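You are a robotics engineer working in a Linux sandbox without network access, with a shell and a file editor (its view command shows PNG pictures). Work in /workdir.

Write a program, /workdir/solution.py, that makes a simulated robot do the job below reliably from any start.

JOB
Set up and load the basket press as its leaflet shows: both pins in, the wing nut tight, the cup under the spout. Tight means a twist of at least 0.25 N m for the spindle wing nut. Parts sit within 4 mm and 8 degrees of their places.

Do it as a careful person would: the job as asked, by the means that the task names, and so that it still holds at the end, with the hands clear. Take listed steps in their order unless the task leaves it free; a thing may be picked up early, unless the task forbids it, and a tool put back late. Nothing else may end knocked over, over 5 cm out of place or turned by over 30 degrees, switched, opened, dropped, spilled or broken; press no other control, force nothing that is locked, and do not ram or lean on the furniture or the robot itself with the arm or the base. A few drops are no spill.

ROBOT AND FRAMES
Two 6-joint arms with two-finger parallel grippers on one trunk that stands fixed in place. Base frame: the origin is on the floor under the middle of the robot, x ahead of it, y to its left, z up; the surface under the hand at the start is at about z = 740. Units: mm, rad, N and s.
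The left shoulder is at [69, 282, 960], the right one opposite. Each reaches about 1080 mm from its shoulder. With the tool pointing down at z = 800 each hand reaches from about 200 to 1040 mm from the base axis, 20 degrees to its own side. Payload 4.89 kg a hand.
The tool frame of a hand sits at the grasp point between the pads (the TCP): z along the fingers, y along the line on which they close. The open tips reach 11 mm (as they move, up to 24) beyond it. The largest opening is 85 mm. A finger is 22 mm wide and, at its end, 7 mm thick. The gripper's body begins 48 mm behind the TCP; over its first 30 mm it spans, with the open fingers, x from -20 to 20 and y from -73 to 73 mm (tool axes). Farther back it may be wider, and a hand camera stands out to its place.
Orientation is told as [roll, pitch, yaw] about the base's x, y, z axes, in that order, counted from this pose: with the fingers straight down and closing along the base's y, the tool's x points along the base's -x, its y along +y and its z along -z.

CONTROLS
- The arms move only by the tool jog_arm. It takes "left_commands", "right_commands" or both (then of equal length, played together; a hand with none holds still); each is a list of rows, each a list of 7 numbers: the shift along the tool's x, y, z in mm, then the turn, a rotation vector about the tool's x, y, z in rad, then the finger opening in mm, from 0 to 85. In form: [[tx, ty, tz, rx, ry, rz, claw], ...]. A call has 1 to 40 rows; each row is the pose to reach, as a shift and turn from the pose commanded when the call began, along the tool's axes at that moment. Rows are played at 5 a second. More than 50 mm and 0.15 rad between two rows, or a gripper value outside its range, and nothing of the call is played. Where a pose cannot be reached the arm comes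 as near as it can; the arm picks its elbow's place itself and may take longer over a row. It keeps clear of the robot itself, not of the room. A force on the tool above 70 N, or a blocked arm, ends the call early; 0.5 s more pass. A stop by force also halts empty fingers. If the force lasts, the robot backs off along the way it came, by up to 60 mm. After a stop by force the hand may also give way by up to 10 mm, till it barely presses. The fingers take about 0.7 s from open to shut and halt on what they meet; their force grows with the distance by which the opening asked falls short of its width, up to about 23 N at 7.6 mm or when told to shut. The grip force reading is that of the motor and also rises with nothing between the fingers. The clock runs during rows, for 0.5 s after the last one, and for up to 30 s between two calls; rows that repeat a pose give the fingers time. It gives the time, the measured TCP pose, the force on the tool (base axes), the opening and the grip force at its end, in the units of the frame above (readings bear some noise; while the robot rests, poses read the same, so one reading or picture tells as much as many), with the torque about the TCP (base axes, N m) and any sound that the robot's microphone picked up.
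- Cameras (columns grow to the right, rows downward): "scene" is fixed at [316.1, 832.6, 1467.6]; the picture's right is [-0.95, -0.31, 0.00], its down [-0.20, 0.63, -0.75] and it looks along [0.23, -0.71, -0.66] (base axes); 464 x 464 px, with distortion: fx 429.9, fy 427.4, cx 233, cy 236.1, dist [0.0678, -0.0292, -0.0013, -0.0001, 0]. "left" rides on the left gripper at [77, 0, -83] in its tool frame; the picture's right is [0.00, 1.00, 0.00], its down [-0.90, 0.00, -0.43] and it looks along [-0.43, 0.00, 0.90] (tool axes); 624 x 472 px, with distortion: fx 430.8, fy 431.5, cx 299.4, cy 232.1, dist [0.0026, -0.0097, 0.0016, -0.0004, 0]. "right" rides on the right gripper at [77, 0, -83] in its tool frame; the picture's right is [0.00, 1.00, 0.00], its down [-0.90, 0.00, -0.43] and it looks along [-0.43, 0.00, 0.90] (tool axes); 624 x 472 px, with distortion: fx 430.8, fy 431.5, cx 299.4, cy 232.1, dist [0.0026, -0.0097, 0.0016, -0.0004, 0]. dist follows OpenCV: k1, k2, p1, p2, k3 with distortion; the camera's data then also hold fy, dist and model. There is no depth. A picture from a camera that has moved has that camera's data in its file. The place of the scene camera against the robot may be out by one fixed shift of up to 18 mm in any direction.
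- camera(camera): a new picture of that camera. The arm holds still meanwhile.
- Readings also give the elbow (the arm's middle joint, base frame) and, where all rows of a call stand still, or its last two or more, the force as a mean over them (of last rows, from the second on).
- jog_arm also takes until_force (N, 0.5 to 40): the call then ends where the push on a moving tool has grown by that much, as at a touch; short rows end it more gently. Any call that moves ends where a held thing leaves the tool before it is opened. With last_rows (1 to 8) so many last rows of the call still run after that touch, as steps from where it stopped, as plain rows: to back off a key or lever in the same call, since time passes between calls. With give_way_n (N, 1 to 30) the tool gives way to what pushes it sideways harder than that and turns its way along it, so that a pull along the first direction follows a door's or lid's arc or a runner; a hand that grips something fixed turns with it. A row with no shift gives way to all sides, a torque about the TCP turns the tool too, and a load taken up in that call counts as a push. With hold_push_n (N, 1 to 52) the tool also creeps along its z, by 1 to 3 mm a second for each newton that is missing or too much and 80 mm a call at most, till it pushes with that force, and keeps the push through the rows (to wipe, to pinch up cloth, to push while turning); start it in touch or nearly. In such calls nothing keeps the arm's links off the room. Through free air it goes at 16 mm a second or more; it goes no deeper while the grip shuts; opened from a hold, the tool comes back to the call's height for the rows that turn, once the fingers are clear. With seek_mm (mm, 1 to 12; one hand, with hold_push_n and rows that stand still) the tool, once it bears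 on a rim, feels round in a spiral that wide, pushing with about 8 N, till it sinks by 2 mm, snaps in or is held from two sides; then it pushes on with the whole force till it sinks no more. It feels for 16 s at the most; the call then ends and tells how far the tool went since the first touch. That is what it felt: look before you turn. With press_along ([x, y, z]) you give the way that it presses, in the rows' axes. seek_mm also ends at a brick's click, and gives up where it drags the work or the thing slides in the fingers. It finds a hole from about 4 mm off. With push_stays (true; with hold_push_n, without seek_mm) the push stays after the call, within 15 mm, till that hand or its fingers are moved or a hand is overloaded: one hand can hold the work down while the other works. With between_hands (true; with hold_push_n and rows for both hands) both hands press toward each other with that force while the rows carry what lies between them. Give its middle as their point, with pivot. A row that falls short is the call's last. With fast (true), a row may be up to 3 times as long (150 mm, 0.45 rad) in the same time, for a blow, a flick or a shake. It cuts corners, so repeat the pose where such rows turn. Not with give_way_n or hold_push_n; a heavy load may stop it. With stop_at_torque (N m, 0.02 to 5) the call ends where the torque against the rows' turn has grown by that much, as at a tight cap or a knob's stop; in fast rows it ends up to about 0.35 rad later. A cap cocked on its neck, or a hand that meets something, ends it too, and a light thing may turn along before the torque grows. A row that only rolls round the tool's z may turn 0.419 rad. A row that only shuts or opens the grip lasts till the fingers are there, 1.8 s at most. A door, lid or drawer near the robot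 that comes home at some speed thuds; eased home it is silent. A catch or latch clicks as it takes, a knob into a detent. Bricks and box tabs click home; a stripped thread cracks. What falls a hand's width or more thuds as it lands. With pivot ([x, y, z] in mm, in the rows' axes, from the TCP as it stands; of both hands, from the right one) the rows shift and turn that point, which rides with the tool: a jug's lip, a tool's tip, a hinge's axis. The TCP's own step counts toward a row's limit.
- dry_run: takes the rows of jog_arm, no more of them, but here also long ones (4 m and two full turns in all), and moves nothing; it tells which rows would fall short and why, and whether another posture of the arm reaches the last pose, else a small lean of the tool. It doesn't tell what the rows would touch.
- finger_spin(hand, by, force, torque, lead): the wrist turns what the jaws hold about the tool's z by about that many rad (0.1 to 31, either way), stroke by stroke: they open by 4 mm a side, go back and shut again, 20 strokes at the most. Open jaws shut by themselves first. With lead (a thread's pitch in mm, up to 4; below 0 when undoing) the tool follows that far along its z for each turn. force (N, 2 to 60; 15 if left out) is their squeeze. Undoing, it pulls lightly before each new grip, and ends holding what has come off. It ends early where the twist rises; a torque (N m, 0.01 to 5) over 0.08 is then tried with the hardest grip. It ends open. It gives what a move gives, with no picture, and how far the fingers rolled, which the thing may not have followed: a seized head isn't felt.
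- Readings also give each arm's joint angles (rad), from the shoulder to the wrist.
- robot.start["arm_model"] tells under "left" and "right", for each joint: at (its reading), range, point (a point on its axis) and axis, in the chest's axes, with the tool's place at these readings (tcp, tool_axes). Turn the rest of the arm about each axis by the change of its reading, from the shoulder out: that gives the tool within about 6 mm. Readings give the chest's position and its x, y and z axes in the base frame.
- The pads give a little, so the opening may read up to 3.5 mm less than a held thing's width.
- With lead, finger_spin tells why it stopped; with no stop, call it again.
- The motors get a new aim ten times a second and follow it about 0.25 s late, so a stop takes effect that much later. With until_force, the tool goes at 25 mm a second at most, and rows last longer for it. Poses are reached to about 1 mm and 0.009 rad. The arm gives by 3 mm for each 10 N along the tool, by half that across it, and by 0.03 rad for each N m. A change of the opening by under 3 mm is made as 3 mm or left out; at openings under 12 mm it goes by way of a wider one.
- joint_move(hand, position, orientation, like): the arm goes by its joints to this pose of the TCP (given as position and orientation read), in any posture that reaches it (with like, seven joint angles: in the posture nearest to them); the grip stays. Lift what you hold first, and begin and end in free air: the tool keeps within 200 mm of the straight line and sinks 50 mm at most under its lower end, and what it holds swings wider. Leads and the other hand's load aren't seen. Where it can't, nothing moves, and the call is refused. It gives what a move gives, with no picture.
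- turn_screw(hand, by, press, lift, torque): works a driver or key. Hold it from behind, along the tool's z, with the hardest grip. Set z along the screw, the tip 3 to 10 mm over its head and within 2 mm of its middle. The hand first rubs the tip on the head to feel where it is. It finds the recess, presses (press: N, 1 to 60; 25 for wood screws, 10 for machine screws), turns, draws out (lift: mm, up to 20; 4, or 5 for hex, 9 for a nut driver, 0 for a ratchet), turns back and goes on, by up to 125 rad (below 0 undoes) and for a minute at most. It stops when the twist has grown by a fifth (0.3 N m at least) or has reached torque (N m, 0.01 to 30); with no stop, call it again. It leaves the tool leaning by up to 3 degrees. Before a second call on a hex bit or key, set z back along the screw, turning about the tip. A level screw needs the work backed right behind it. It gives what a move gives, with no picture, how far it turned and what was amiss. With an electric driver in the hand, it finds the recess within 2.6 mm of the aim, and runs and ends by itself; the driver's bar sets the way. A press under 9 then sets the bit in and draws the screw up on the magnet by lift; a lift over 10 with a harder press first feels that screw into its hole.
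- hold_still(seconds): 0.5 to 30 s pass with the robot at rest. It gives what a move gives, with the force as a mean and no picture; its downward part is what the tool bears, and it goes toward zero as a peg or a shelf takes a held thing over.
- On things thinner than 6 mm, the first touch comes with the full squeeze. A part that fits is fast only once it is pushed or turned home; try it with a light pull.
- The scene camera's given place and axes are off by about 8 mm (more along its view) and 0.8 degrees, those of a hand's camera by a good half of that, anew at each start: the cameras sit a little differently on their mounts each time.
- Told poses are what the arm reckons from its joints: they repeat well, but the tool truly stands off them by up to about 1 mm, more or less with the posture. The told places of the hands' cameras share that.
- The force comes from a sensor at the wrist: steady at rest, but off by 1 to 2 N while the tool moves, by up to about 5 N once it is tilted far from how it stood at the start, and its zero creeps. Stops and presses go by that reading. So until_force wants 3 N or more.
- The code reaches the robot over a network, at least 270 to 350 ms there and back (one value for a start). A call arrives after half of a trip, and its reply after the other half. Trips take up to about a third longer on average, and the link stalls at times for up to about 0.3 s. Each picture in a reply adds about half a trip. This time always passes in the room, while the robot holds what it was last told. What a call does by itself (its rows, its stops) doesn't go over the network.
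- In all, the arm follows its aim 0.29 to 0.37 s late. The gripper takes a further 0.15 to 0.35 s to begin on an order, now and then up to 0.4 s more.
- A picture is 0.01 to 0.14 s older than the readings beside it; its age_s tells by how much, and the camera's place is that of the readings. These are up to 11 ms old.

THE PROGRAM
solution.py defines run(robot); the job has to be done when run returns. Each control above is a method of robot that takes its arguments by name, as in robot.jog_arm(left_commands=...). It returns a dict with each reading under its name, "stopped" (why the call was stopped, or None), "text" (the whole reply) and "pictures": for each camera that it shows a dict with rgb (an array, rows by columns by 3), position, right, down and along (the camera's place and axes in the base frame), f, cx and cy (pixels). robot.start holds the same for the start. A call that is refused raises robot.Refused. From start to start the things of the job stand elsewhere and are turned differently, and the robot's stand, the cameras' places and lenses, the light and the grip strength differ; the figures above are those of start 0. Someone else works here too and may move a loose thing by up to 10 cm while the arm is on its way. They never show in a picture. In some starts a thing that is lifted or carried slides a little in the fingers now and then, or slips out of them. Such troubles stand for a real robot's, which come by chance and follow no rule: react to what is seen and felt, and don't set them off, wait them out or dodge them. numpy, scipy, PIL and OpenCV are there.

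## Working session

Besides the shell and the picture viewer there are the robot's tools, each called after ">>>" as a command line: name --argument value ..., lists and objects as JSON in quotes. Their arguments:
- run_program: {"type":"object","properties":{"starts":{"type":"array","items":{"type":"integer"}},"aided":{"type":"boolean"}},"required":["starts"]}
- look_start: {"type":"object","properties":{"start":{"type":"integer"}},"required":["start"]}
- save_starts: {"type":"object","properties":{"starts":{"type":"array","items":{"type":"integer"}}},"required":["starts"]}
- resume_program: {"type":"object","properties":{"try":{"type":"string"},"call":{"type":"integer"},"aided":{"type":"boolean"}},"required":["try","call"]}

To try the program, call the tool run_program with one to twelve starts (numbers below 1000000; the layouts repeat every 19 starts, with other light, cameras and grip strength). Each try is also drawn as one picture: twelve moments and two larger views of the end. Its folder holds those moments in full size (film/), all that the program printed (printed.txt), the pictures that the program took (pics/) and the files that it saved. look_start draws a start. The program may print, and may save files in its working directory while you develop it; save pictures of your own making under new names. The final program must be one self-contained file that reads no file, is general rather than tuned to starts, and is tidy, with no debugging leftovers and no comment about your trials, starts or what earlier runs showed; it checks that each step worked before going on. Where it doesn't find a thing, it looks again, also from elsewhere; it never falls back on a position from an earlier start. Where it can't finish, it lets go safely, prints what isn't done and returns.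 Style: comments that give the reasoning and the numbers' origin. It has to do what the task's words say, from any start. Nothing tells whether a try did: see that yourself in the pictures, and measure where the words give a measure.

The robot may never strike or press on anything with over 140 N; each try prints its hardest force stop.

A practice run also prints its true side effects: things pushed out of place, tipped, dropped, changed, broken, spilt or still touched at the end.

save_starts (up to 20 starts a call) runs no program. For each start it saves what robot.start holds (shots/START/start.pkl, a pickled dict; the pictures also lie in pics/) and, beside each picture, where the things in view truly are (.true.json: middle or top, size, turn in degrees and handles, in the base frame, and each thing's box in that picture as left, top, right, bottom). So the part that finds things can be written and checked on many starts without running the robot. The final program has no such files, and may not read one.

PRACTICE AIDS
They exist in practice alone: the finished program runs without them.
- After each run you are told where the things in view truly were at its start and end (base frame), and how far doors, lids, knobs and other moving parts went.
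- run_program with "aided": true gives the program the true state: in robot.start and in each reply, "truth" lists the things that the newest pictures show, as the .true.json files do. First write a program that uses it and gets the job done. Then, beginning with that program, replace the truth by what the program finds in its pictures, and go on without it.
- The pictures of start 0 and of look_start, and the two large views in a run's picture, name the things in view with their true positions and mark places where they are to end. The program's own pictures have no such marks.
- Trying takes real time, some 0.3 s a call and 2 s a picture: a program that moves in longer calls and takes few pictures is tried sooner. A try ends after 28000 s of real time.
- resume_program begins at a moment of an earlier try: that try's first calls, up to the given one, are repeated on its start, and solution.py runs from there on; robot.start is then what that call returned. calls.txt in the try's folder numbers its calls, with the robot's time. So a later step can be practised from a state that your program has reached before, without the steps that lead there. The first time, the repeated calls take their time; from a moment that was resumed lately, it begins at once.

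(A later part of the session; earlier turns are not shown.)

```bash
cd /workdir && cat src/h_plan.py src/i_job.py
```

```text
# --------------------------------------------------------------------------------------
# Planning: where each part goes, the ways to hold it, and the choice among them.
# --------------------------------------------------------------------------------------
HOVER = 85.0  # from this far behind a grasp, the part lies in the middle of the hand's picture
LEANS = np.radians([0, 12, -12, 24, -24, 36, -36, 48, -48])


class Grasp:
    """A way to hold a part: the tool's pose in the part's frame, and the width between the pads."""

    def __init__(self, tool, width, play, cost):
        self.tool, self.width, self.cost = tool, width, cost
        self.opening = min(WIDE, width + 2 * play)  # on the way to the part
        self.release = min(WIDE, width + 7)


def pinches(spot, heading, width, bite, cost=0.0, leans=LEANS, play=6.0, rest=np.eye(4)):
    """Grasps from above that close on a spot along a level line, leaning about that line.

    The pads' lowest corner ends bite mm under the spot; a leaning pad meets the spot near that
    corner. Spot and heading are those of the part as it rests.
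    """
    grasps = []
    for lean in leans:
        aside = 9.6 * np.sin(lean)
        depth = (bite - (11 - abs(aside)) * abs(np.sin(lean))) / np.cos(lean)
        tool = (inv(rest) @ flat(*spot, heading - np.pi / 2) @ TOOL_DOWN @ pose(turn=(0, lean, 0))
                @ pose((aside, 0, depth - tip_reach(width))))
        grasps += [Grasp(tool @ flat(yaw=flip), width, play, cost + 1.5 * lean ** 2) for flip in (0, np.pi)]
    return grasps


# A half is held by its wall, at a gap between two staves, so that each pad lies on both.
HALF_GRASPS = [grasp for k in range(-3, 4) for bite, cost in ((12, 0), (6, 0.5))
               for grasp in pinches((*turned(np.array([56.3, 0]), k * np.pi / 10), HALF_HEIGHT - 9), k * np.pi / 10,
                                    7.5, bite, cost + 0.06 * k * k, LEANS[:7], play=7)]
GRASPS = {
    BLACK_HALF: HALF_GRASPS,
    SILVER_HALF: HALF_GRASPS,
    # Bags and boards are held across, beside the notch, where the inner finger clears the spindle.
    MASH_BAG: [grasp for y in (-26, -22, 22, 26)
               for grasp in pinches((24.5, y, BAG_HEIGHT - 12), 0, 46, 9, 0.1 * (abs(y) - 22), play=8)],
    HALF_MOON: [grasp for y in (-26, -22, 22, 26)
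                for grasp in pinches((25, y, 8), 0, 48, 6, 0.1 * (abs(y) - 22))],
    PRESS_BLOCK: pinches((0, 0, 15), 0, 73.4, 7) + [
        grasp for x in (-24, 0, 24) for grasp in pinches((x, 0, 16), np.pi / 2, 21.4, 8, 0.3 + abs(x) / 50)],
    THRUST_PLATE: [grasp for k in range(12) for grasp in pinches((0, 0, 16), k * np.pi / 12, 32, 5.5)],
    WING_NUT: pinches((0, 0, 13), np.pi / 2, 28.4, 8) + pinches((0, 0, 14), 0, 59.2, 7, 0.5),
    MUST_CUP: [grasp for k in range(12) for grasp in pinches((0, 0, 30), k * np.pi / 12, 47, 8)],
    # A pin lies flat and has to stand: the hand leans by about 45 degrees for either.
    BASKET_PIN: pinches((10, 0, 7), np.pi / 2, 14, 5.5, leans=np.radians([0, 15, -15, 30, -30, 38, -38, 45, -45, 54, -54]),
                        rest=BASKET_PIN.rest),
}


class Place:
    """Where a part belongs, in the press's frame.

    mouth: the height from which on the part has to be well lined up.
    drop: the fingers do not fit into the basket beside this part, so they let go at its rim.
    entry: the part comes down that far from its place and then moves in.
    """

    def __init__(self, name, kind, T, mouth, drop=False, entry=(0, 0, 0)):
        self.name, self.kind, self.pose, self.mouth = name, kind, T, mouth
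        self.drop, self.entry = drop, np.array(entry, float)
        count = 24 if kind is BASKET_PIN or kind is WING_NUT else kind.repeats or 12
        self.variants = [T @ flat(yaw=2 * np.pi * k / count) for k in range(count)]
        self.thing = None


BOARD_LEVEL = FLOOR + BAG_HEIGHT
BLOCK_LEVEL = BOARD_LEVEL + BOARD_HEIGHT
PLATE_LEVEL = BLOCK_LEVEL + BLOCK_HEIGHT
NUT_LEVEL = PLATE_LEVEL + PLATE_HEIGHT
FIRST_TURN = 1.5  # the nut is turned this far onto the thread before it is let go


def leaflet():
    """The leaflet's steps in their order. The back of the press is its side away from the spout."""
    sides = (("back", 0), ("front", np.pi))
    return [
        Place("black-hooped half", BLACK_HALF, flat(z=FLOOR), FLOOR + 3),
        # The halves meet with hardly a gap, and the tray leaves 8 mm round them.
        Place("silver-hooped half", SILVER_HALF, flat(z=FLOOR, yaw=np.pi), FLOOR + 3, entry=(-4, 0, 0)),
        *(Place(f"{name} pin", BASKET_PIN, flat(0, y, FLOOR + SILVER_LUG_TOP), FLOOR + SILVER_LUG_TOP)
          for name, y in (("first", -POST_Y), ("second", POST_Y))),
        *(Place(f"{name} mash bag", MASH_BAG, flat(z=FLOOR, yaw=yaw), RIM, drop=True) for name, yaw in sides),
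        *(Place(f"{name} board", HALF_MOON, flat(z=BOARD_LEVEL, yaw=yaw), RIM, drop=True) for name, yaw in sides),
        *(Place(f"{name} block", PRESS_BLOCK, flat(0, y, BLOCK_LEVEL), RIM) for name, y in (("first", 20), ("second", -20))),
        Place("thrust plate", THRUST_PLATE, flat(z=PLATE_LEVEL), SPINDLE_TOP),
        Place("wing nut", WING_NUT, flat(z=NUT_LEVEL), SPINDLE_TOP, entry=(0, 0, SPINDLE_TOP - 4 - NUT_LEVEL)),
        # The spout overhangs the cup's rim by 9 mm.
        Place("cup", MUST_CUP, flat(CUP_X, 0, BASE_TOP), BASE_TOP, entry=(-15, 0, 0))]


def tightness(room):
    """What a clearance costs: nothing from 8 mm on, and under 1 mm it will not do."""
    return np.inf if room < 1 else max(0.0, 8 - room) ** 2 / 16


def strain(arm, T):
    """What a posture costs: a nearly straight elbow or a wrist near its end leaves no way to correct."""
    joints = arm.kinematics.solve(T, slack=0.12)
    if joints is None:
        return np.inf
    return 2 * max(0.0, 0.7 - joints[2]) + max(0.0, abs(joints[5]) - 2.4) + max(0.0, abs(joints[4] - np.pi / 2) - 0.7)


def slant_of(T):
    """How far the z axis of a tool or camera is from pointing straight down."""
    return np.pi - tilt_of(T)


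def taking_cost(arm, thing, grasp):
    """The cost of taking a thing where it lies."""
    tool = thing.pose @ grasp.tool
    cost = strain(arm, tool) + 2 * max(0.0, slant_of(tool @ arm.mount) - 0.5) ** 2  # steep views measure best
    for T, opening, ignore in ((tool, grasp.opening, ()), (tool, grasp.width, (thing,)),
                               (tool @ flat(z=-25), grasp.opening, ()), (tool @ flat(z=-55), grasp.opening, ()),
                               (tool @ flat(z=-HOVER), WIDE, ()), (shifted(tool, 40 * UP), grasp.width, (thing,)),
                               (shifted(tool, 100 * UP), grasp.width, (thing,))):
        if cost < np.inf:
            cost += tightness(arm.room(T, opening, ignore) + 3 * (T is not tool))
    return cost


def release_pose(world, place, target, hold, width):
    """The pose at which a part is let go that lies at hold in the tool's frame."""
    if place is None or not place.drop:
        return target
    tips = apply(target @ inv(hold), gripper_balls(round(width))[:, :3])[:, 2].min()
    return shifted(target, max(0.0, world.press.pose[2, 3] + RIM + 1.5 - tips) * UP)


def giving_cost(arm, thing, grasp, target, place=None):
    """The cost of bringing a thing down to a pose, in the press or on the table."""
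    world = arm.world
    tool = release_pose(world, place, target, inv(grasp.tool), grasp.width) @ grasp.tool
    ignore = [thing]
    if place and place.drop:
        ignore += [other for other in world.things if other.place and other.kind in (BLACK_HALF, SILVER_HALF)]
    rise = max(60.0, world.press.pose[2, 3] + SPINDLE_TOP + 20 - target[2, 3]) if place else 100.0
    cost = strain(arm, tool) + 0.03 * (tool[2, 3] - (target @ grasp.tool)[2, 3])
    if place and place.kind is WING_NUT:
        cost += tightness(arm.room(target @ flat(yaw=-FIRST_TURN) @ grasp.tool, WIDE, ignore))
    for height in (0, 25, rise):
        if cost < np.inf:
            cost += tightness(arm.room(shifted(tool, height * UP), grasp.release, ignore) + 3 * (height > 0))
    return cost


def cheapest(options, bound=np.inf):
    """The (cost, choice) that costs least, of (least cost, choice, function that gives the rest)."""
    best = (bound, None)
    for least, choice, rest in sorted(options, key=lambda option: option[0]):
        if least < best[0]:
            best = min(best, (least + rest(), choice), key=lambda pair: pair[0])
    return best


def direct_move(arms, thing, targets, place=None):
    """The cheapest (cost, (arm, grasp, target)) that brings a thing to one of the targets in one go."""
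    def options():
        for arm, grasp in itertools.product(arms, GRASPS[thing.kind]):
            if strain(arm, thing.pose @ grasp.tool) < np.inf:
                taking = functools.lru_cache(functools.partial(taking_cost, arm, thing, grasp))
                for target in targets:
                    def rest(taking=taking, arm=arm, grasp=grasp, target=target):
                        return taking() + (giving_cost(arm, thing, grasp, target, place) if taking() < np.inf else 0)

                    yield grasp.cost, (arm, grasp, target), rest

    return cheapest(options())


def way_round(arms, thing, targets, place, spots):
    """The cheapest (cost, (arm, grasp, pose)) that lays a thing where a direct move can follow."""
    holds = list(itertools.product(arms, GRASPS[thing.kind]))

    def usable(cost_of):
        costs = [(grasp.cost + cost_of(arm, grasp), arm, grasp) for arm, grasp in holds]
        return sorted((entry for entry in costs if entry[0] < np.inf), key=lambda entry: entry[0])

    firsts = usable(lambda arm, grasp: taking_cost(arm, thing, grasp))
    seconds = usable(lambda arm, grasp: min(giving_cost(arm, thing, grasp, T, place) for T in targets))
    best, start = (np.inf, None), thing.pose
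    for T in spots if firsts and seconds else ():
        thing.pose = T
        first = cheapest((cost, (arm, grasp, T), functools.partial(giving_cost, arm, thing, grasp, T))
                         for cost, arm, grasp in firsts)
        if first[1]:
            second = cheapest((cost, arm, functools.partial(taking_cost, arm, thing, grasp)) for cost, arm, grasp in seconds)
            best = min(best, (first[0] + second[0], first[1]), key=lambda pair: pair[0])
        if best[0] < firsts[0][0] + seconds[0][0] + 1.5:
            break
    thing.pose = start
    return best


# --------------------------------------------------------------------------------------
# Knowing the table: a survey with both hand cameras, and a fresh look before each grasp.
# --------------------------------------------------------------------------------------
TABLE = 740.0
AREA = np.array([(250, -700), (1200, 700)])  # all that the arms can reach of the table
STOCK = {SILVER_HALF: 1, BLACK_HALF: 1, MASH_BAG: 2, HALF_MOON: 2, THRUST_PLATE: 1, WING_NUT: 1,
         MUST_CUP: 1, BASKET_PIN: 2, PIN_HOLDER: 1, PRESS_BLOCK: 2}
FOUND = 0.3  # the least quality of a find; true ones have 0.35 to 0.8


class Bench:
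    """The two arms, and what they know of the table."""

    def __init__(self, robot):
        self.world = World(TABLE)
        self.arms = [Arm(robot, side, self.world) for side in ("left", "right")]
        self.arms[0].other, self.arms[1].other = self.arms[::-1]
        self.floor_plan = None

    def park(self, arm):
        aside = flat(340, arm.outward * 600, self.world.table + 400) @ TOOL_DOWN
        if gap(arm.tool, aside)[0] > 20:
            arm.travel(aside, WIDE)

    def visit(self, arm, T):
        """The view from a tool pose, in a list that is empty if the arm cannot get there."""
        try:
            self.park(arm.other)
            arm.travel(T, WIDE)
        except Trouble:
            return []
        return [arm.look()]

    def sweep_table(self, shift=0.0):
        """Views of the whole table from above; the hand turns between them, for the calibration."""
        views = []
        for arm in self.arms:
            for x, y, heading, slant in ((400, 450, 0.2, 0), (420, 130, -0.9, 0), (670, 110, 0.6, 0.1), (950, 120, -0.5, 0.5),
                                         (900, 450, 0.1, 0.4), (640, 520, 1.2, 0.2)):
                target = (x + shift, arm.outward * (y - shift), self.world.table)
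                views += self.visit(arm, arm.aimed(target, 490, arm.outward * heading + shift / 100, slant))
        return views

    def look_round(self, arm, target, distance, count):
        """Views of a point from as different sides as the arm can reach."""
        def apart(A, B):
            return np.dot(gap(A @ arm.mount, B @ arm.mount), (1, 60))

        easels = [(thing.shape, thing.pose) for thing in self.world.things if thing.shape is EASEL]
        options = [arm.aimed(target, distance, heading, slant)
                   for heading in np.arange(12) * np.pi / 6 for slant in (-0.5, -0.15, 0.2, 0.55)]
        options = [T for T in options if arm.room(T, WIDE) > 20 and not any(
            shape.hides(apply(inv(U), [target]), (inv(U) @ T @ arm.mount)[:3, 3])[0] for shape, U in easels)]
        views, visited = [], []
        while options and len(views) < count:
            ranks = [-min(apart(T, U) for U in visited) if visited else apart(T, arm.tool) for T in options]
            visited.append(options.pop(int(np.argmin(ranks))))
            views += self.visit(arm, visited[-1])
        return views

    def nearer_arm(self, point):
        return min(self.arms, key=lambda arm: np.linalg.norm(point - arm.kinematics.base))

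    def survey(self):
        """Find the press, set the cameras right on it, then find the easels and the parts."""
        world, views = self.world, []
        for shift in (0, 90, -70):
            views += self.sweep_table(shift)
            learn_wood(views, world.table)
            guesses = Chart(views, *AREA, world.table).matches(THE_PRESS)[:1]
            if guesses:
                press = fit(PRESS, guesses[0], views, (5, 5, 0.01, 1e-5, 1e-5, 0.04))[0]
                press, support = calibrate(press, views, (10, 8, 6, 5, 4, 3, 3))
                if support > 0.5:
                    break
        else:
            raise Trouble("the press was not found")
        world.press = Thing(PRESS, press)
        world.things = [world.press]
        while len(world.things) < 5:
            T = Chart(views, *(AREA + ((0, -300), (100, 300))), world.table, world.bulk([world.press])).easel()
            if T is None:
                break
            world.things.append(Thing(EASEL, T, margin=3.0))
        world.unseen = HALF_HEIGHT + 10  # no loose part is taller
        for arm in self.arms[::-1]:
            views += self.look_round(arm, apply(press, (-25, 0, 60)), 320, 4)
        world.press.pose = calibrate(press, views, (8, 6, 5, 4, 3, 3, 2, 2))[0]
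        world.table = world.press.pose[2, 3]
        self.floor_plan = self.take_stock(views, *AREA).bare()
        world.unseen = 0.0

    def take_stock(self, views, low, high, kinds=STOCK):
        """Add the missing parts that these views show between two corners."""
        world = self.world
        chart = Chart(views, low, high, world.table, [(thing.shape, thing.pose) for thing in world.things if thing.shape is EASEL])
        for kind in kinds:
            missing = STOCK[kind] - sum(thing.kind is kind for thing in world.things)
            if missing:
                world.things += [Thing(kind.shape, T, kind) for quality, T in chart.find(kind, world.bulk())[:missing]
                                 if quality > FOUND]
        return chart

    def search(self, kind, near=None):
        """Look for a part: round the point where it was, then over the whole table."""
        world, before = self.world, len(self.world.things)
        world.unseen = HALF_HEIGHT + 10
        try:
            if near is not None:
                spot = np.array([*near[:2], world.table])
                self.take_stock(self.look_round(self.nearer_arm(spot), spot, 400, 3), spot - 220, spot + 220, [kind])
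            for shift in (60, -50):
                if len(world.things) == before:
                    self.take_stock(self.sweep_table(shift), *AREA, [kind])
        finally:
            world.unseen = 0.0
        if len(world.things) == before:
            raise Trouble(f"a {kind.name} was not found")

    def see_again(self, thing, views):
        """Fit a loose thing anew."""
        kind, world = thing.kind, self.world
        axes = thing.pose @ inv(kind.rest)
        axes[:3, 3] = thing.middle
        # Only two views tell whether it lies flat or with one end on something.
        spread = (3, 3, 2, 1e-5, 0.08, 0.1) if kind is BASKET_PIN and len(views) > 1 else (3, 3, 0.3, 1e-5, 1e-5, 0.08)
        T, support = fit(thing.shape, thing.pose, views, spread, world.bulk([thing]), axes)
        if support * kind.likeness([T], views, [view.open_pixels() for view in views])[0] ** 0.5 < FOUND:
            raise Lost(thing, f"the {kind.name} is not where it had been")
        thing.pose = T

    def free_spots(self, thing):
        """Poses on bare table, clear of all else, in which a thing can be laid down; near ones first."""
        places, room = (array[::10, ::10] for array in self.floor_plan)
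        places = places[room > thing.shape.radius + 10]
        middle = np.array([520, 0, self.world.table])  # both arms reach well here
        order = np.argsort(np.linalg.norm(places - middle, axis=1) + 0.3 * np.linalg.norm(places - thing.middle, axis=1))
        clear = [place for place in places[order] if FAR <= self.world.clearance(
            np.array([(*place + 20 * UP, thing.shape.radius)]), [thing], table=False)]
        rest = thing.kind.rest
        centred = shifted(rest, -apply(rest, thing.shape.middle) * (1, 1, 0))
        return [flat(*place, yaw) @ centred for place in clear[:12] for yaw in np.arange(8) * np.pi / 4]


# --------------------------------------------------------------------------------------
# The job: take each part, bring it to its place, and see that it sits there.
# --------------------------------------------------------------------------------------
class Job(Bench):
    def __init__(self, robot):
        super().__init__(robot)
        self.places = leaflet()

    def choose(self, place):
        """The thing for a place, and the move that brings it there or onto the way there."""
        world = self.world
        loose = [thing for thing in world.things if thing.kind is place.kind and thing.place in (None, place)]
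        if not loose:
            self.search(place.kind)
            return self.choose(place)
        loose = [thing for thing in loose if thing.place] or loose
        targets = [world.press.pose @ variant for variant in place.variants]
        (cost, move), thing = min(((direct_move(self.arms, thing, targets, place), thing) for thing in loose),
                                  key=lambda pair: pair[0][0])
        if cost < 5:
            return thing, move, True
        (detour, step), other = min(((way_round(self.arms, thing, targets, place, self.free_spots(thing)), thing)
                                     for thing in loose), key=lambda pair: pair[0][0])
        if detour + 0.5 < cost:
            return other, step, False
        if move is None:
            raise Trouble(f"no grasp brings the {place.name} to its place")
        return thing, move, True

    def take(self, arm, thing, grasp):
        self.park(arm.other)
        arm.travel(thing.pose @ grasp.tool @ flat(z=-HOVER), WIDE)
        self.see_again(thing, [arm.look()])
        if taking_cost(arm, thing, grasp) == np.inf:
            raise Trouble(f"the {thing.kind.name} needs another grasp")
        tool = thing.pose @ grasp.tool
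        arm.line(tool @ flat(z=-50), step=12, opening=grasp.opening)
        if arm.line(tool, step=5, until_force=6) and gap(arm.tool, tool)[0] > 2.5:
            arm.line(tool @ flat(z=-HOVER))
            raise Trouble(f"the fingers met something on the way to the {thing.kind.name}")
        arm.grip(0)
        if not grasp.width - 5 < arm.opening < grasp.width + 4:
            arm.grip(grasp.opening)
            arm.line(tool @ flat(z=-HOVER))
            raise Trouble(f"the {thing.kind.name} is not between the pads")
        arm.held, arm.hold, arm.grasp = thing, inv(arm.tool) @ thing.pose, grasp
        thing.place = None
        arm.rise(3, 8, 16, 28, 42, 56, 70, 82, 90)

    def see_hold(self, arm):
        """Take a picture and fit the held thing in it, for it may have slid; returns the view."""
        thing, view = arm.held, arm.look()
        pads = arm.tool @ flat(z=tip_reach(arm.opening) - 8)
        for spread in ((1.5, 0.7, 1.5, 0.01, 0.05, 0.03), (5, 0.7, 6, 0.02, 0.25, 0.05)):
            T, support = fit(thing.shape, thing.pose, [view], spread, axes=pads)
            if support > 0.35:
                arm.hold, thing.pose = inv(arm.tool) @ T, T
                return view
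        raise Trouble(f"the {thing.kind.name} does not lie in the fingers as it should")

    def see_press(self, views):
        """The press as these views have it: this takes out what the arm is off by in this posture."""
        press = self.world.press
        T, support = fit(PRESS, press.pose, views, (0.8, 0.8, 0.4, 1e-5, 1e-5, 0.002), self.world.bulk([press]))
        return T if support > 0.4 else press.pose

    def let_go(self, arm, height=60):
        arm.held = None
        arm.grip(arm.grasp.release)
        arm.rise(4, 10, *np.linspace(20, height, int(height / 25) + 1))

    def touch_down(self, arm, tool, force=4):
        """Lower the held thing till it stands; returns how much higher than planned that was."""
        arm.line(shifted(tool, -4 * UP), step=2, until_force=force)
        return arm.tool[2, 3] - tool[2, 3]

    def lay_down(self, arm, target):
        arm.travel(shifted(target, 100 * UP) @ inv(arm.hold))
        self.see_hold(arm)
        arm.line(shifted(target, 15 * UP) @ inv(arm.hold), step=15)
        self.touch_down(arm, target @ inv(arm.hold))
        self.let_go(arm)

    def set_in(self, arm, place, target):
        """Bring the held thing to its place and let go of it there."""
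        world, thing = self.world, arm.held
        variant = inv(world.press.pose) @ target

        def tool_at(press, height, entry=1):
            T = release_pose(world, place, press @ shifted(variant, entry * place.entry), arm.hold, arm.grasp.width)
            return shifted(T, height * UP) @ inv(arm.hold)

        bottom = apply(tool_at(world.press.pose, 0) @ arm.hold, thing.shape.points)[:, 2].min() - world.table
        above, near = SPINDLE_TOP + 18 - bottom, max(0.0, place.mouth + 6 - bottom)
        arm.travel(tool_at(world.press.pose, above))
        press = self.see_press([self.see_hold(arm)])
        arm.line(tool_at(press, above))
        if arm.line(tool_at(press, near), step=5, until_force=6):
            arm.line(tool_at(press, above))
            raise Trouble(f"the {place.name} met something on its way down")
        press = self.see_press([self.see_hold(arm)])
        arm.line(tool_at(press, near))
        if place.entry.any():
            arm.line(tool_at(press, 2, 0), step=3, until_force=4)
        if place.drop:
            arm.line(tool_at(press, 0), step=3, until_force=4)
        else:
            high = self.touch_down(arm, tool_at(press, 0, 0), 8 if place.kind in (BASKET_PIN, THRUST_PLATE) else 4)
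            if high > 3 and place.kind in (BASKET_PIN, THRUST_PLATE):
                arm.send([arm.aim] * 3, hold_push_n=12, seek_mm=3, press_along=list(-arm.aim[2, :3]))
        thing.place, place.thing = place, thing
        if place.kind is WING_NUT:
            return self.screw_on(arm, place)
        tool = arm.aim
        self.let_go(arm, max(60, SPINDLE_TOP + 40 + world.table - arm.tool[2, 3]))
        thing.pose = world.press.pose @ variant
        self.check(arm, place, self.visit(arm, tool @ flat(z=-HOVER - 20)))

    def check(self, arm, place, views):
        """Look at a part in its place; returns how far it is off, in mm and rad."""
        world, thing = self.world, place.thing
        press = self.see_press(views)
        T, support = fit(thing.shape, thing.pose, views, (2, 2, 1, 0.02, 0.02, 0.06), world.bulk([thing]))
        thing.pose = world.press.pose @ inv(press) @ T
        return support, inv(place.pose) @ inv(press) @ T

    def screw_on(self, arm, place):
        pass

    def fill(self, place):
        for _ in range(8):
            try:
                thing, (arm, grasp, target), direct = self.choose(place)
                self.take(arm, thing, grasp)
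                if not direct:
                    self.lay_down(arm, target)
                    continue
                return self.set_in(arm, place, target)
            except Lost as lost:
                print(f"{place.name}: {lost}")
                self.world.things.remove(lost.thing)
                self.search(lost.thing.kind, lost.thing.middle)
            except Trouble as trouble:
                print(f"{place.name}: {trouble}")
                if any(arm.held for arm in self.arms):
                    raise
        raise Trouble(f"the {place.name} is not in its place")


def run(robot):
    job = Job(robot)
    job.survey()
    for place in job.places:
        job.fill(place)
```

```bash
cd /workdir && cat dev/build.py dev/wrap.py dev/L.py dev/x_nut.py dev/t9.py dev/tr.py dev/b3.py
```

```text
import sys,glob,base64,zlib,argparse,os
p=argparse.ArgumentParser(); p.add_argument('--last',type=int,default=99); p.add_argument('--resume'); p.add_argument('--first',type=int,default=0)
p.add_argument('--verbose',action='store_true'); p.add_argument('--final',action='store_true'); p.add_argument('--nolog',action='store_true'); p.add_argument('--extra'); a=p.parse_args()
s=''.join(open(f).read() for f in sorted(glob.glob('/workdir/src/[a-z]_*.py')))
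if not a.final:
    R=''
    if a.resume:
        import pickle
        b=open(f'/workdir/runs/{a.resume}/state{a.first}.pkl','rb').read(); R=base64.b64encode(zlib.compress(b)).decode(); print('resume at call',pickle.loads(b)['calls'])
    s+=f'\n\nFIRST={a.first}; LAST={a.last}; VERBOSE={a.verbose}; KEEP={not a.nolog}\nRESUME={R!r}\n'+open('/workdir/dev/wrap.py').read()
    if a.extra: s+=open(a.extra).read()
compile(s,'solution.py','exec'); open('/workdir/solution.py','w').write(s)


# ---------------- development wrapper (never part of the final file) ----------------
import pickle, time as _time, traceback, base64, zlib, os
np.set_printoptions(precision=2, suppress=True, linewidth=200)
LOG = []; TRUTH = {}; STATE = dict(calls=0, clock=0)
class Spy:
    def __init__(s, r): s.r = r; s.start = r.start; s.Refused = r.Refused
    def __getattr__(s, name):
        def call(**k):
            rep = getattr(s.r, name)(**k); STATE['calls'] += 1
            STATE['clock'] = rep.get('clock', STATE['clock'])
            if rep.get('truth') is not None and name == 'camera': TRUTH['now'] = rep['truth']
            LOG.append((name, k, {a: b for a, b in rep.items() if a != 'text' or rep.get('stopped')}))
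            if name != 'camera':
                side = 'left' if 'left_commands' in k or k.get('hand') == 'left' else 'right'
                snd = [l for l in rep['text'].splitlines() if 'sound' in l.lower() or 'heard' in l.lower()]
                if rep['stopped'] or snd or VERBOSE:
                    say('   ', name, side, len(k.get(side + '_commands', ())), {a: b for a, b in k.items() if 'commands' not in a}, np.array(rep[side + '_position']), 'F', np.array(rep[side + '_force']), 'T', np.array(rep[side + '_wrist_torque']), 'op', rep[side + '_opening'], rep[side + '_grasp_force'], (rep['stopped'] or '')[:70], *snd)
            return rep
        return call
def say(*a): print(f"[{STATE['calls']} {STATE['clock']:.0f}s]", *a)
def brief(T): return f"{T[:3,3]} {np.degrees(turn_of(T))}"
NAMES = {id(k.shape): k.name for k in STOCK}; NAMES[id(PRESS)] = 'press'; NAMES[id(EASEL)] = 'easel'
FITS = []; QUIET = [False]
_fit = fit
def fit(shape, guess, views, spread, others=(), axes=None):
    T, s = _fit(shape, guess, views, spread, others, axes)
    if not QUIET[0]:
        say('  fit', NAMES.get(id(shape)), f'{len(views)}v sup {s:.2f} moved', apply(T, shape.middle) - apply(guess, shape.middle), np.degrees(turn_of(T @ inv(guess))))
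        v = views[0]; im = np.clip(v.image, 0, 255).astype(np.uint8)[..., ::-1].copy()
        pts = apply(T, shape.points[shape.seen_from(apply(inv(T), v.eye))]); pts = pts[v.shows(pts, others)]
        for p in np.rint(v.project(pts)).astype(int): im[p[1], p[0]] = (0, 255, 0)
        cv2.imwrite(f"fit_{STATE['calls']:03d}_{len(FITS):03d}_{NAMES.get(id(shape),'x').split()[-1]}.png", im); FITS.append(1)
    return T, s
def quiet(cls, name):
    f = getattr(cls, name)
    def g(*a, **k):
        old = QUIET[0]; QUIET[0] = True
        try: return f(*a, **k)
        finally: QUIET[0] = old
    setattr(cls, name, g)
quiet(Bench, 'survey'); quiet(Chart, 'find')
_calibrate = calibrate
def calibrate(press, views, reaches):
    P, s = _calibrate(press, views, reaches)
    say('calibrate', len(views), f'sup {s:.2f}', brief(P), [(l.offset[:3, 3], turn_of(l.offset) * 100) for l in dict.fromkeys(v.lens for v in views)])
    return P, s
_find = Chart.find
def find(self, kind, others):
    r = _find(self, kind, others); say('  find', kind.name, [(round(q, 2), apply(T, kind.shape.middle).round()) for q, T in r[:3]]); return r
Chart.find = find
def traced(cls, name, show):
    f = getattr(cls, name, None)
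    if f is None: return
    def g(*a, **k):
        t = _time.process_time(); r = f(*a, **k); say(name, show(a, r), f'({_time.process_time()-t:.1f}s)'); return r
    setattr(cls, name, g)
traced(Job, 'choose', lambda a, r: f"{a[1].name}: at {r[0].middle.round()} {r[1][0].side} w{r[1][1].width} cost {r[1][1].cost:.2f} lean {np.degrees(np.arccos(-(r[0].pose@r[1][1].tool)[2,2])):.0f} G {brief(r[1][1].tool)} direct {r[2]}")
traced(Job, 'take', lambda a, r: f"opening {a[1].opening} squeeze {a[1].squeeze} force {a[1].force}")
traced(Job, 'touch_down', lambda a, r: f"{r:.2f} force {a[1].force}")
def truth_of(thing):
    key = thing.kind.name.split()[-1] if 'hooped' not in thing.kind.name else thing.kind.name.split()[0]
    c = [t for t in TRUTH.get('now', []) if key in t['name'] and ('pin block' not in t['name'])]
    if not c: return ''
    t = min(c, key=lambda t: np.linalg.norm(thing.middle - t['centre'])); return f"TRUE {t['centre']} yaw {t['yaw']} tilt {t['tilt']}"
traced(Job, 'check', lambda a, r: f"{a[2].name} " + (f"sup {r[0]:.2f} {brief(r[1])}" if isinstance(r, tuple) else str(r)) + ' ' + truth_of(a[2].thing))
traced(Bench, 'survey', lambda a, r: [(t.middle.round(), round(np.degrees(yaw_of(t.pose @ inv(EASEL_REST))))) for t in a[0].world.things if t.shape is EASEL])
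def dump_state(job):
    kinds = list(STOCK); w = job.world
    return dict(table=w.table, things=[(kinds.index(t.kind) if t.kind else 'P' if t.shape is PRESS else 'E', t.pose, t.margin, job.places.index(t.place) if t.place else None) for t in w.things],
                lens=[(a.lens.offset, a.lens.wood, a.mount) for a in job.arms], plan=[x.astype(np.float32) for x in job.floor_plan], calls=STATE['calls'], start={k: v for k, v in job.arms[0].robot.start.items() if k in ('arm_model', 'chest position', 'chest axes')})
def load_state(job, S):
    kinds = list(STOCK); w = job.world; w.table = S['table']; w.unseen = 0; w.things = []
    for k, T, m, p in S['things']:
        t = Thing(PRESS if k == 'P' else EASEL if k == 'E' else kinds[k].shape, T, None if isinstance(k, str) else kinds[k], m)
        if p is not None: t.place = job.places[p]; job.places[p].thing = t
        w.things.append(t)
    w.press = w.things[0]; job.floor_plan = S['plan']; STATE['calls'] = S['calls']
    for a, (o, wood, mount) in zip(job.arms, S['lens']): a.lens.offset, a.lens.wood, a.mount = o, wood, mount
_run = run
def run(robot):
    robot = Spy(robot); t0 = _time.time()
    class Stop(BaseException): pass
    _fill, _survey = Job.fill, Job.survey
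    def fill(job, place, *a):
        k = job.places.index(place)
        if k < FIRST: return
        if k > LAST: raise Stop
        for arm in job.arms:  # a call with readings, to resume from
            pass
        job.arms[0].send([job.arms[0].aim])
        pickle.dump(dump_state(job), open(f'state{k}.pkl', 'wb')); say('=====', k, place.name, f'real {_time.time()-t0:.0f}s')
        return _fill(job, place, *a)
    Job.fill = fill
    if RESUME:
        S = pickle.loads(zlib.decompress(base64.b64decode(RESUME)))
        pic = dict(rgb=np.zeros((8, 8, 3)), f=1, cx=0, cy=0, right=(1, 0, 0), down=(0, 1, 0), along=(0, 0, 1), position=(0, 0, 0))
        robot.start = {**robot.start, **S['start'], 'pictures': dict(left=pic, right=pic)}
        Job.survey = lambda job: load_state(job, S)
    try: _run(robot)
    except Stop: pass
    except Exception: print(traceback.format_exc()[-1500:])
    finally:
        say(f'end, real {_time.time()-t0:.0f}s cpu {_time.process_time():.0f}s')
        if KEEP: pickle.dump((robot.start, LOG), open('log.pkl', 'wb'))
# load the sources into one namespace, plus helpers for offline work
import pickle,glob,json,sys,time
for _f in sorted(glob.glob('/workdir/src/[a-z]_*.py')): exec(compile(open(_f).read(),_f,'exec'))
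np.set_printoptions(precision=2,suppress=True,linewidth=170)
def load_survey(n):
    L=pickle.load(open(f'/workdir/dev/surv/{n}.pkl','rb'))
    lens={s:Lens() for s in('left','right','scene')}
    views=[View(l['pic'],lens[l['side']],[(FINGER,l['tool']@T) for T in finger_poses(85)] if 'tool' in l else []) for l in L]
    truth={}
    for f in glob.glob(f'/workdir/shots/{n}/pics/*.true.json'):
        for t in json.load(open(f))['things']: truth[(t['name'],tuple(t['centre']))]=t
    for l in L:
        for t in l['truth'] or []: truth[(t['name'],tuple(t['centre']))]=t
    return views,lens,list(truth.values())
def draw(view,items,scale=1):
    im=cv2.resize(np.clip(view.image,0,255).astype(np.uint8)[...,::-1],None,fx=scale,fy=scale,interpolation=cv2.INTER_CUBIC).copy()
    for shape,T in items:
        idx=shape.seen_from(apply(inv(T),view.eye))
        for p in view.project(apply(T,shape.points[idx])):
            if abs(p).max()<5000: cv2.circle(im,tuple(np.rint((p+.5)*scale-.5).astype(int).tolist()),0 if scale<2 else 1,(0,255,0),-1)
    return im
def tile(ims,cols,out='/workdir/view/a.png',scale=1):
    h=max(i.shape[0] for i in ims); w=max(i.shape[1] for i in ims)
    M=np.zeros((-(-len(ims)//cols)*h,cols*w,3),np.uint8)
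    for k,i in enumerate(ims): r,c=divmod(k,cols); M[r*h:r*h+i.shape[0],c*w:c*w+i.shape[1]]=i
    if scale!=1: M=cv2.resize(M,None,fx=scale,fy=scale,interpolation=cv2.INTER_AREA)
    cv2.imwrite(out,M)
def calibrated_survey(n):
    views,lens,truth=load_survey(n)
    P,offs=pickle.load(open('/workdir/dev/surv/cal.pkl','rb'))[n]
    for k in lens: lens[k].offset=offs[k]
    return views,lens,truth,P
def true_pose(t):
    x,y,z=t['centre']; a=np.radians(t['yaw']); n=t['name']
    if 'half' in n and 'board' not in n: return flat(x,y,740,a+np.pi/2)@flat(-26)
    if 'bag' in n: return flat(x,y,740,a+np.pi/2)@flat(-25.5)
    if 'board' in n: return flat(x,y,740,a+np.pi/2)@flat(-25.5)
    if n=='press block': return flat(x,y,740,a-np.pi/2)
    if n=='basket pin': return flat(x,y,z,a-np.pi/2)@pose(turn=(0,np.pi/2,0))@flat(z=7)
    return flat(x,y,740,a)
def run_views(name):
    """(call number, view, truth) of every picture in a run, with the run's calibration."""
    s,L=pickle.load(open(f'/workdir/runs/{name}/log.pkl','rb')); S=pickle.load(open(sorted(glob.glob(f'/workdir/runs/{name}/state*.pkl'))[0],'rb'))
    lens={}
    for side,(o,w,m) in zip(('left','right'),S['lens']): lens[side]=Lens(); lens[side].offset,lens[side].wood=o,w
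    out=[]; last=s
    for i,(n,k,r) in enumerate(L):
        if n=='camera':
            side=k['camera']; fs=[]
            for h in ('left','right'):
                T=pose(last[h+'_position'],Rotation.from_euler('xyz',last[h+'_orientation']).as_rotvec())@TOOL_DOWN
                fs+=[(FINGER,T@F) for F in finger_poses(min(85,last[h+'_opening']))]
                if h==side: tool=T
            v=View(r['pictures'][side],lens[side],fs); v.tool=tool; v.raw=r['pictures'][side]['rgb']; v.side=side
            out.append((i+1,v,r.get('truth')))
        else: last=r
    return out,S

def run(robot):
    start0 = pickle.loads(zlib.decompress(base64.b64decode(RESUME)))
    robot = Spy(robot)
    pic = dict(rgb=np.zeros((8, 8, 3)), f=1, cx=0, cy=0, right=(1, 0, 0), down=(0, 1, 0), along=(0, 0, 1), position=(0, 0, 0))
    robot.start = {**robot.start, **start0['start'], 'pictures': dict(left=pic, right=pic)}
    job = Job(robot); load_state(job, start0); arm = job.arms[1]; arm.asked_opening = 0
    def nut():
        r = LOG[-1][2]; print('      NUT', [(t['centre'], t['yaw'], t['tilt']) for t in r.get('truth') or [] if 'wing' in t['name']], 'j6', arm.joints[5])
    axis = (arm.tool @ inv(GRASPS[WING_NUT][2].tool)); c = np.array([634.8, 110, 0])
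    def about(T, a): return flat(*c, a) @ flat(*-c) @ T
    T0 = arm.aim
    arm.send([about(T0, -a) for a in np.linspace(0.14, 1.54, 11)], hold_push_n=4, press_along=list(map(float, -T0[2, :3]))); nut()
    T0 = arm.aim
    arm.send([about(T0, -a) for a in np.linspace(0.12, 0.6, 5)], hold_push_n=4, press_along=list(map(float, -T0[2, :3]))); nut()
    arm.grip(70); nut()
    arm.look(); nut()
    z = arm.tool[2, 3]; yaw = yaw_of(arm.tool @ TOOL_DOWN)
    T = flat(c[0], c[1], z, yaw) @ TOOL_DOWN
    arm.line(T); nut()
    for k in range(20):
        T0 = shifted(T, -0.75 * k * UP)
        arm.send([T0 @ flat(yaw=-a) for a in np.linspace(0, np.pi, 9)[1:]], 68)
        arm.grip(0); t0 = arm.torque[2]
        T0 = arm.aim; n = 8 if k < 10 else 16
        stopped = arm.send([shifted(T0, -0.75 * a / np.pi * UP) @ flat(yaw=a) for a in np.linspace(0, np.pi, n + 1)[1:]], stop_at_torque=0.1); nut()
        if stopped: break
        arm.grip(68)
    print(LOG[-1][2]['text'][-400:])
    arm.look()
    for k in range(30):
        if arm.joints[5] > 2.9:
            arm.grip(68); T0 = arm.aim
            arm.send([T0 @ flat(yaw=-a) for a in np.linspace(0, np.pi, 9)[1:]], 68); arm.grip(0)
        arm.send([arm.aim @ flat(yaw=0.08)] * 2); nut()
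        if abs(arm.torque[2]) > 2.5 or 'sound' in LOG[-1][2].get('text', ''): break
    arm.grip(68)
    arm.look()
    pickle.dump((robot.start, LOG), open('log.pkl', 'wb'))
exec(open('/workdir/dev/L.py').read())
KS={'silver-hooped basket half':SILVER_HALF,'black-hooped basket half':BLACK_HALF,
'mash bag':MASH_BAG,'half-moon board':HALF_MOON,'thrust plate':THRUST_PLATE,
'spindle wing nut':WING_NUT,'must cup':MUST_CUP,'basket pin':BASKET_PIN,'pin block':PIN_HOLDER,'press block':PRESS_BLOCK}
class R: pass
def make(n):
    views,lens,truth,P=calibrated_survey(n); P[2,3]=740
    r=R(); r.start=pickle.load(open(f'/workdir/shots/{n}/start.pkl','rb'))
    w=World(740.); w.unseen=0; w.press=Thing(PRESS,P); w.things=[w.press]
    for t in truth:
        if 'leaflet' in t['name']: w.things.append(Thing(EASEL,flat(*t['centre'][:2],740,np.radians(t['yaw']+90))@EASEL_REST,margin=3))
        elif t['name'] in KS:
            T=true_pose(t)
            if t['name']=='basket pin': T[2,3]=747
            w.things.append(Thing(KS[t['name']].shape,T,KS[t['name']]))
    arms=[Arm(r,s,w) for s in('left','right')]; arms[0].other,arms[1].other=arms[1],arms[0]
    return w,arms
if __name__=='__main__':
  for n in map(int,sys.argv[1:]):
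    w,arms=make(n); P=w.press.pose; line=f'{n}:'; t0=time.time()
    for pl in leaflet():
        c=[(direct_move(arms,t,[P@v for v in pl.variants],pl),t) for t in w.things if t.kind is pl.kind and not t.place]
        (cost,ch),t=min(c,key=lambda x:x[0][0])
        t.place=pl
        if ch:
            lean=np.degrees(np.arccos(-(t.pose@ch[1].tool)[2,2]))
            line+=f" {pl.name.split()[-1][:3]}:{ch[0].side[0]}{cost:.1f}/{lean:.0f}"
        else: line+=f" {pl.name.split()[-1].upper()}:NONE"
        t.pose=ch[2] if ch else P@pl.pose
    print(line,round(time.time()-t0),flush=True)
import pickle,sys
s,L=pickle.load(open(f'/workdir/runs/{sys.argv[1]}/log.pkl','rb'))
key=sys.argv[2]; last=None
for i,(n,k,r) in enumerate(L):
    c=[(t['name'][:6],t['centre'],t['yaw'],t['tilt']) for t in r.get('truth') or [] if key in t['name']]
    if c and c!=last: print(i+1,n,c); last=c
exec(open('/workdir/dev/L.py').read())
rng=np.random.default_rng(0)
for run in sys.argv[1:]:
  V,S=run_views(run)
  for W in ((25,0,150),(50,0,150),(40,60,120)):
    HUE_WEIGHTS=W; print(W)
    for n,v,tr in V:
        for t in tr or []:
            if t['name']=='mash bag' and t['centre'][2]!=832 and np.linalg.norm(v.eye-t['centre'])<260:
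                T=true_pose(t); T[2,3]=t['centre'][2]-26+S['table']-740
                if v.shows(apply(T,BAG.points[::20])).mean()<.5: continue
                held=t['centre'][2]>770; res=[]
                for k in range(3):
                    G=T@flat(*rng.normal(size=2)*(1 if held else 2),0,rng.normal()*.03)
                    if held: F,s=fit(BAG,G,[v],(1.5,.7,1.5,.01,.05,.03),axes=v.tool@flat(z=10))
                    else: F,s=fit(BAG,G,[v],(3,3,.3,1e-5,1e-5,.08))
                    res.append(np.r_[apply(inv(T)@F,(25,0,26))-(25,0,26),np.degrees(yaw_of(inv(T)@F)),s])
                print(n,'held' if held else 'table',np.mean(res,0),np.std(res,0)[:4].max().round(2))
```

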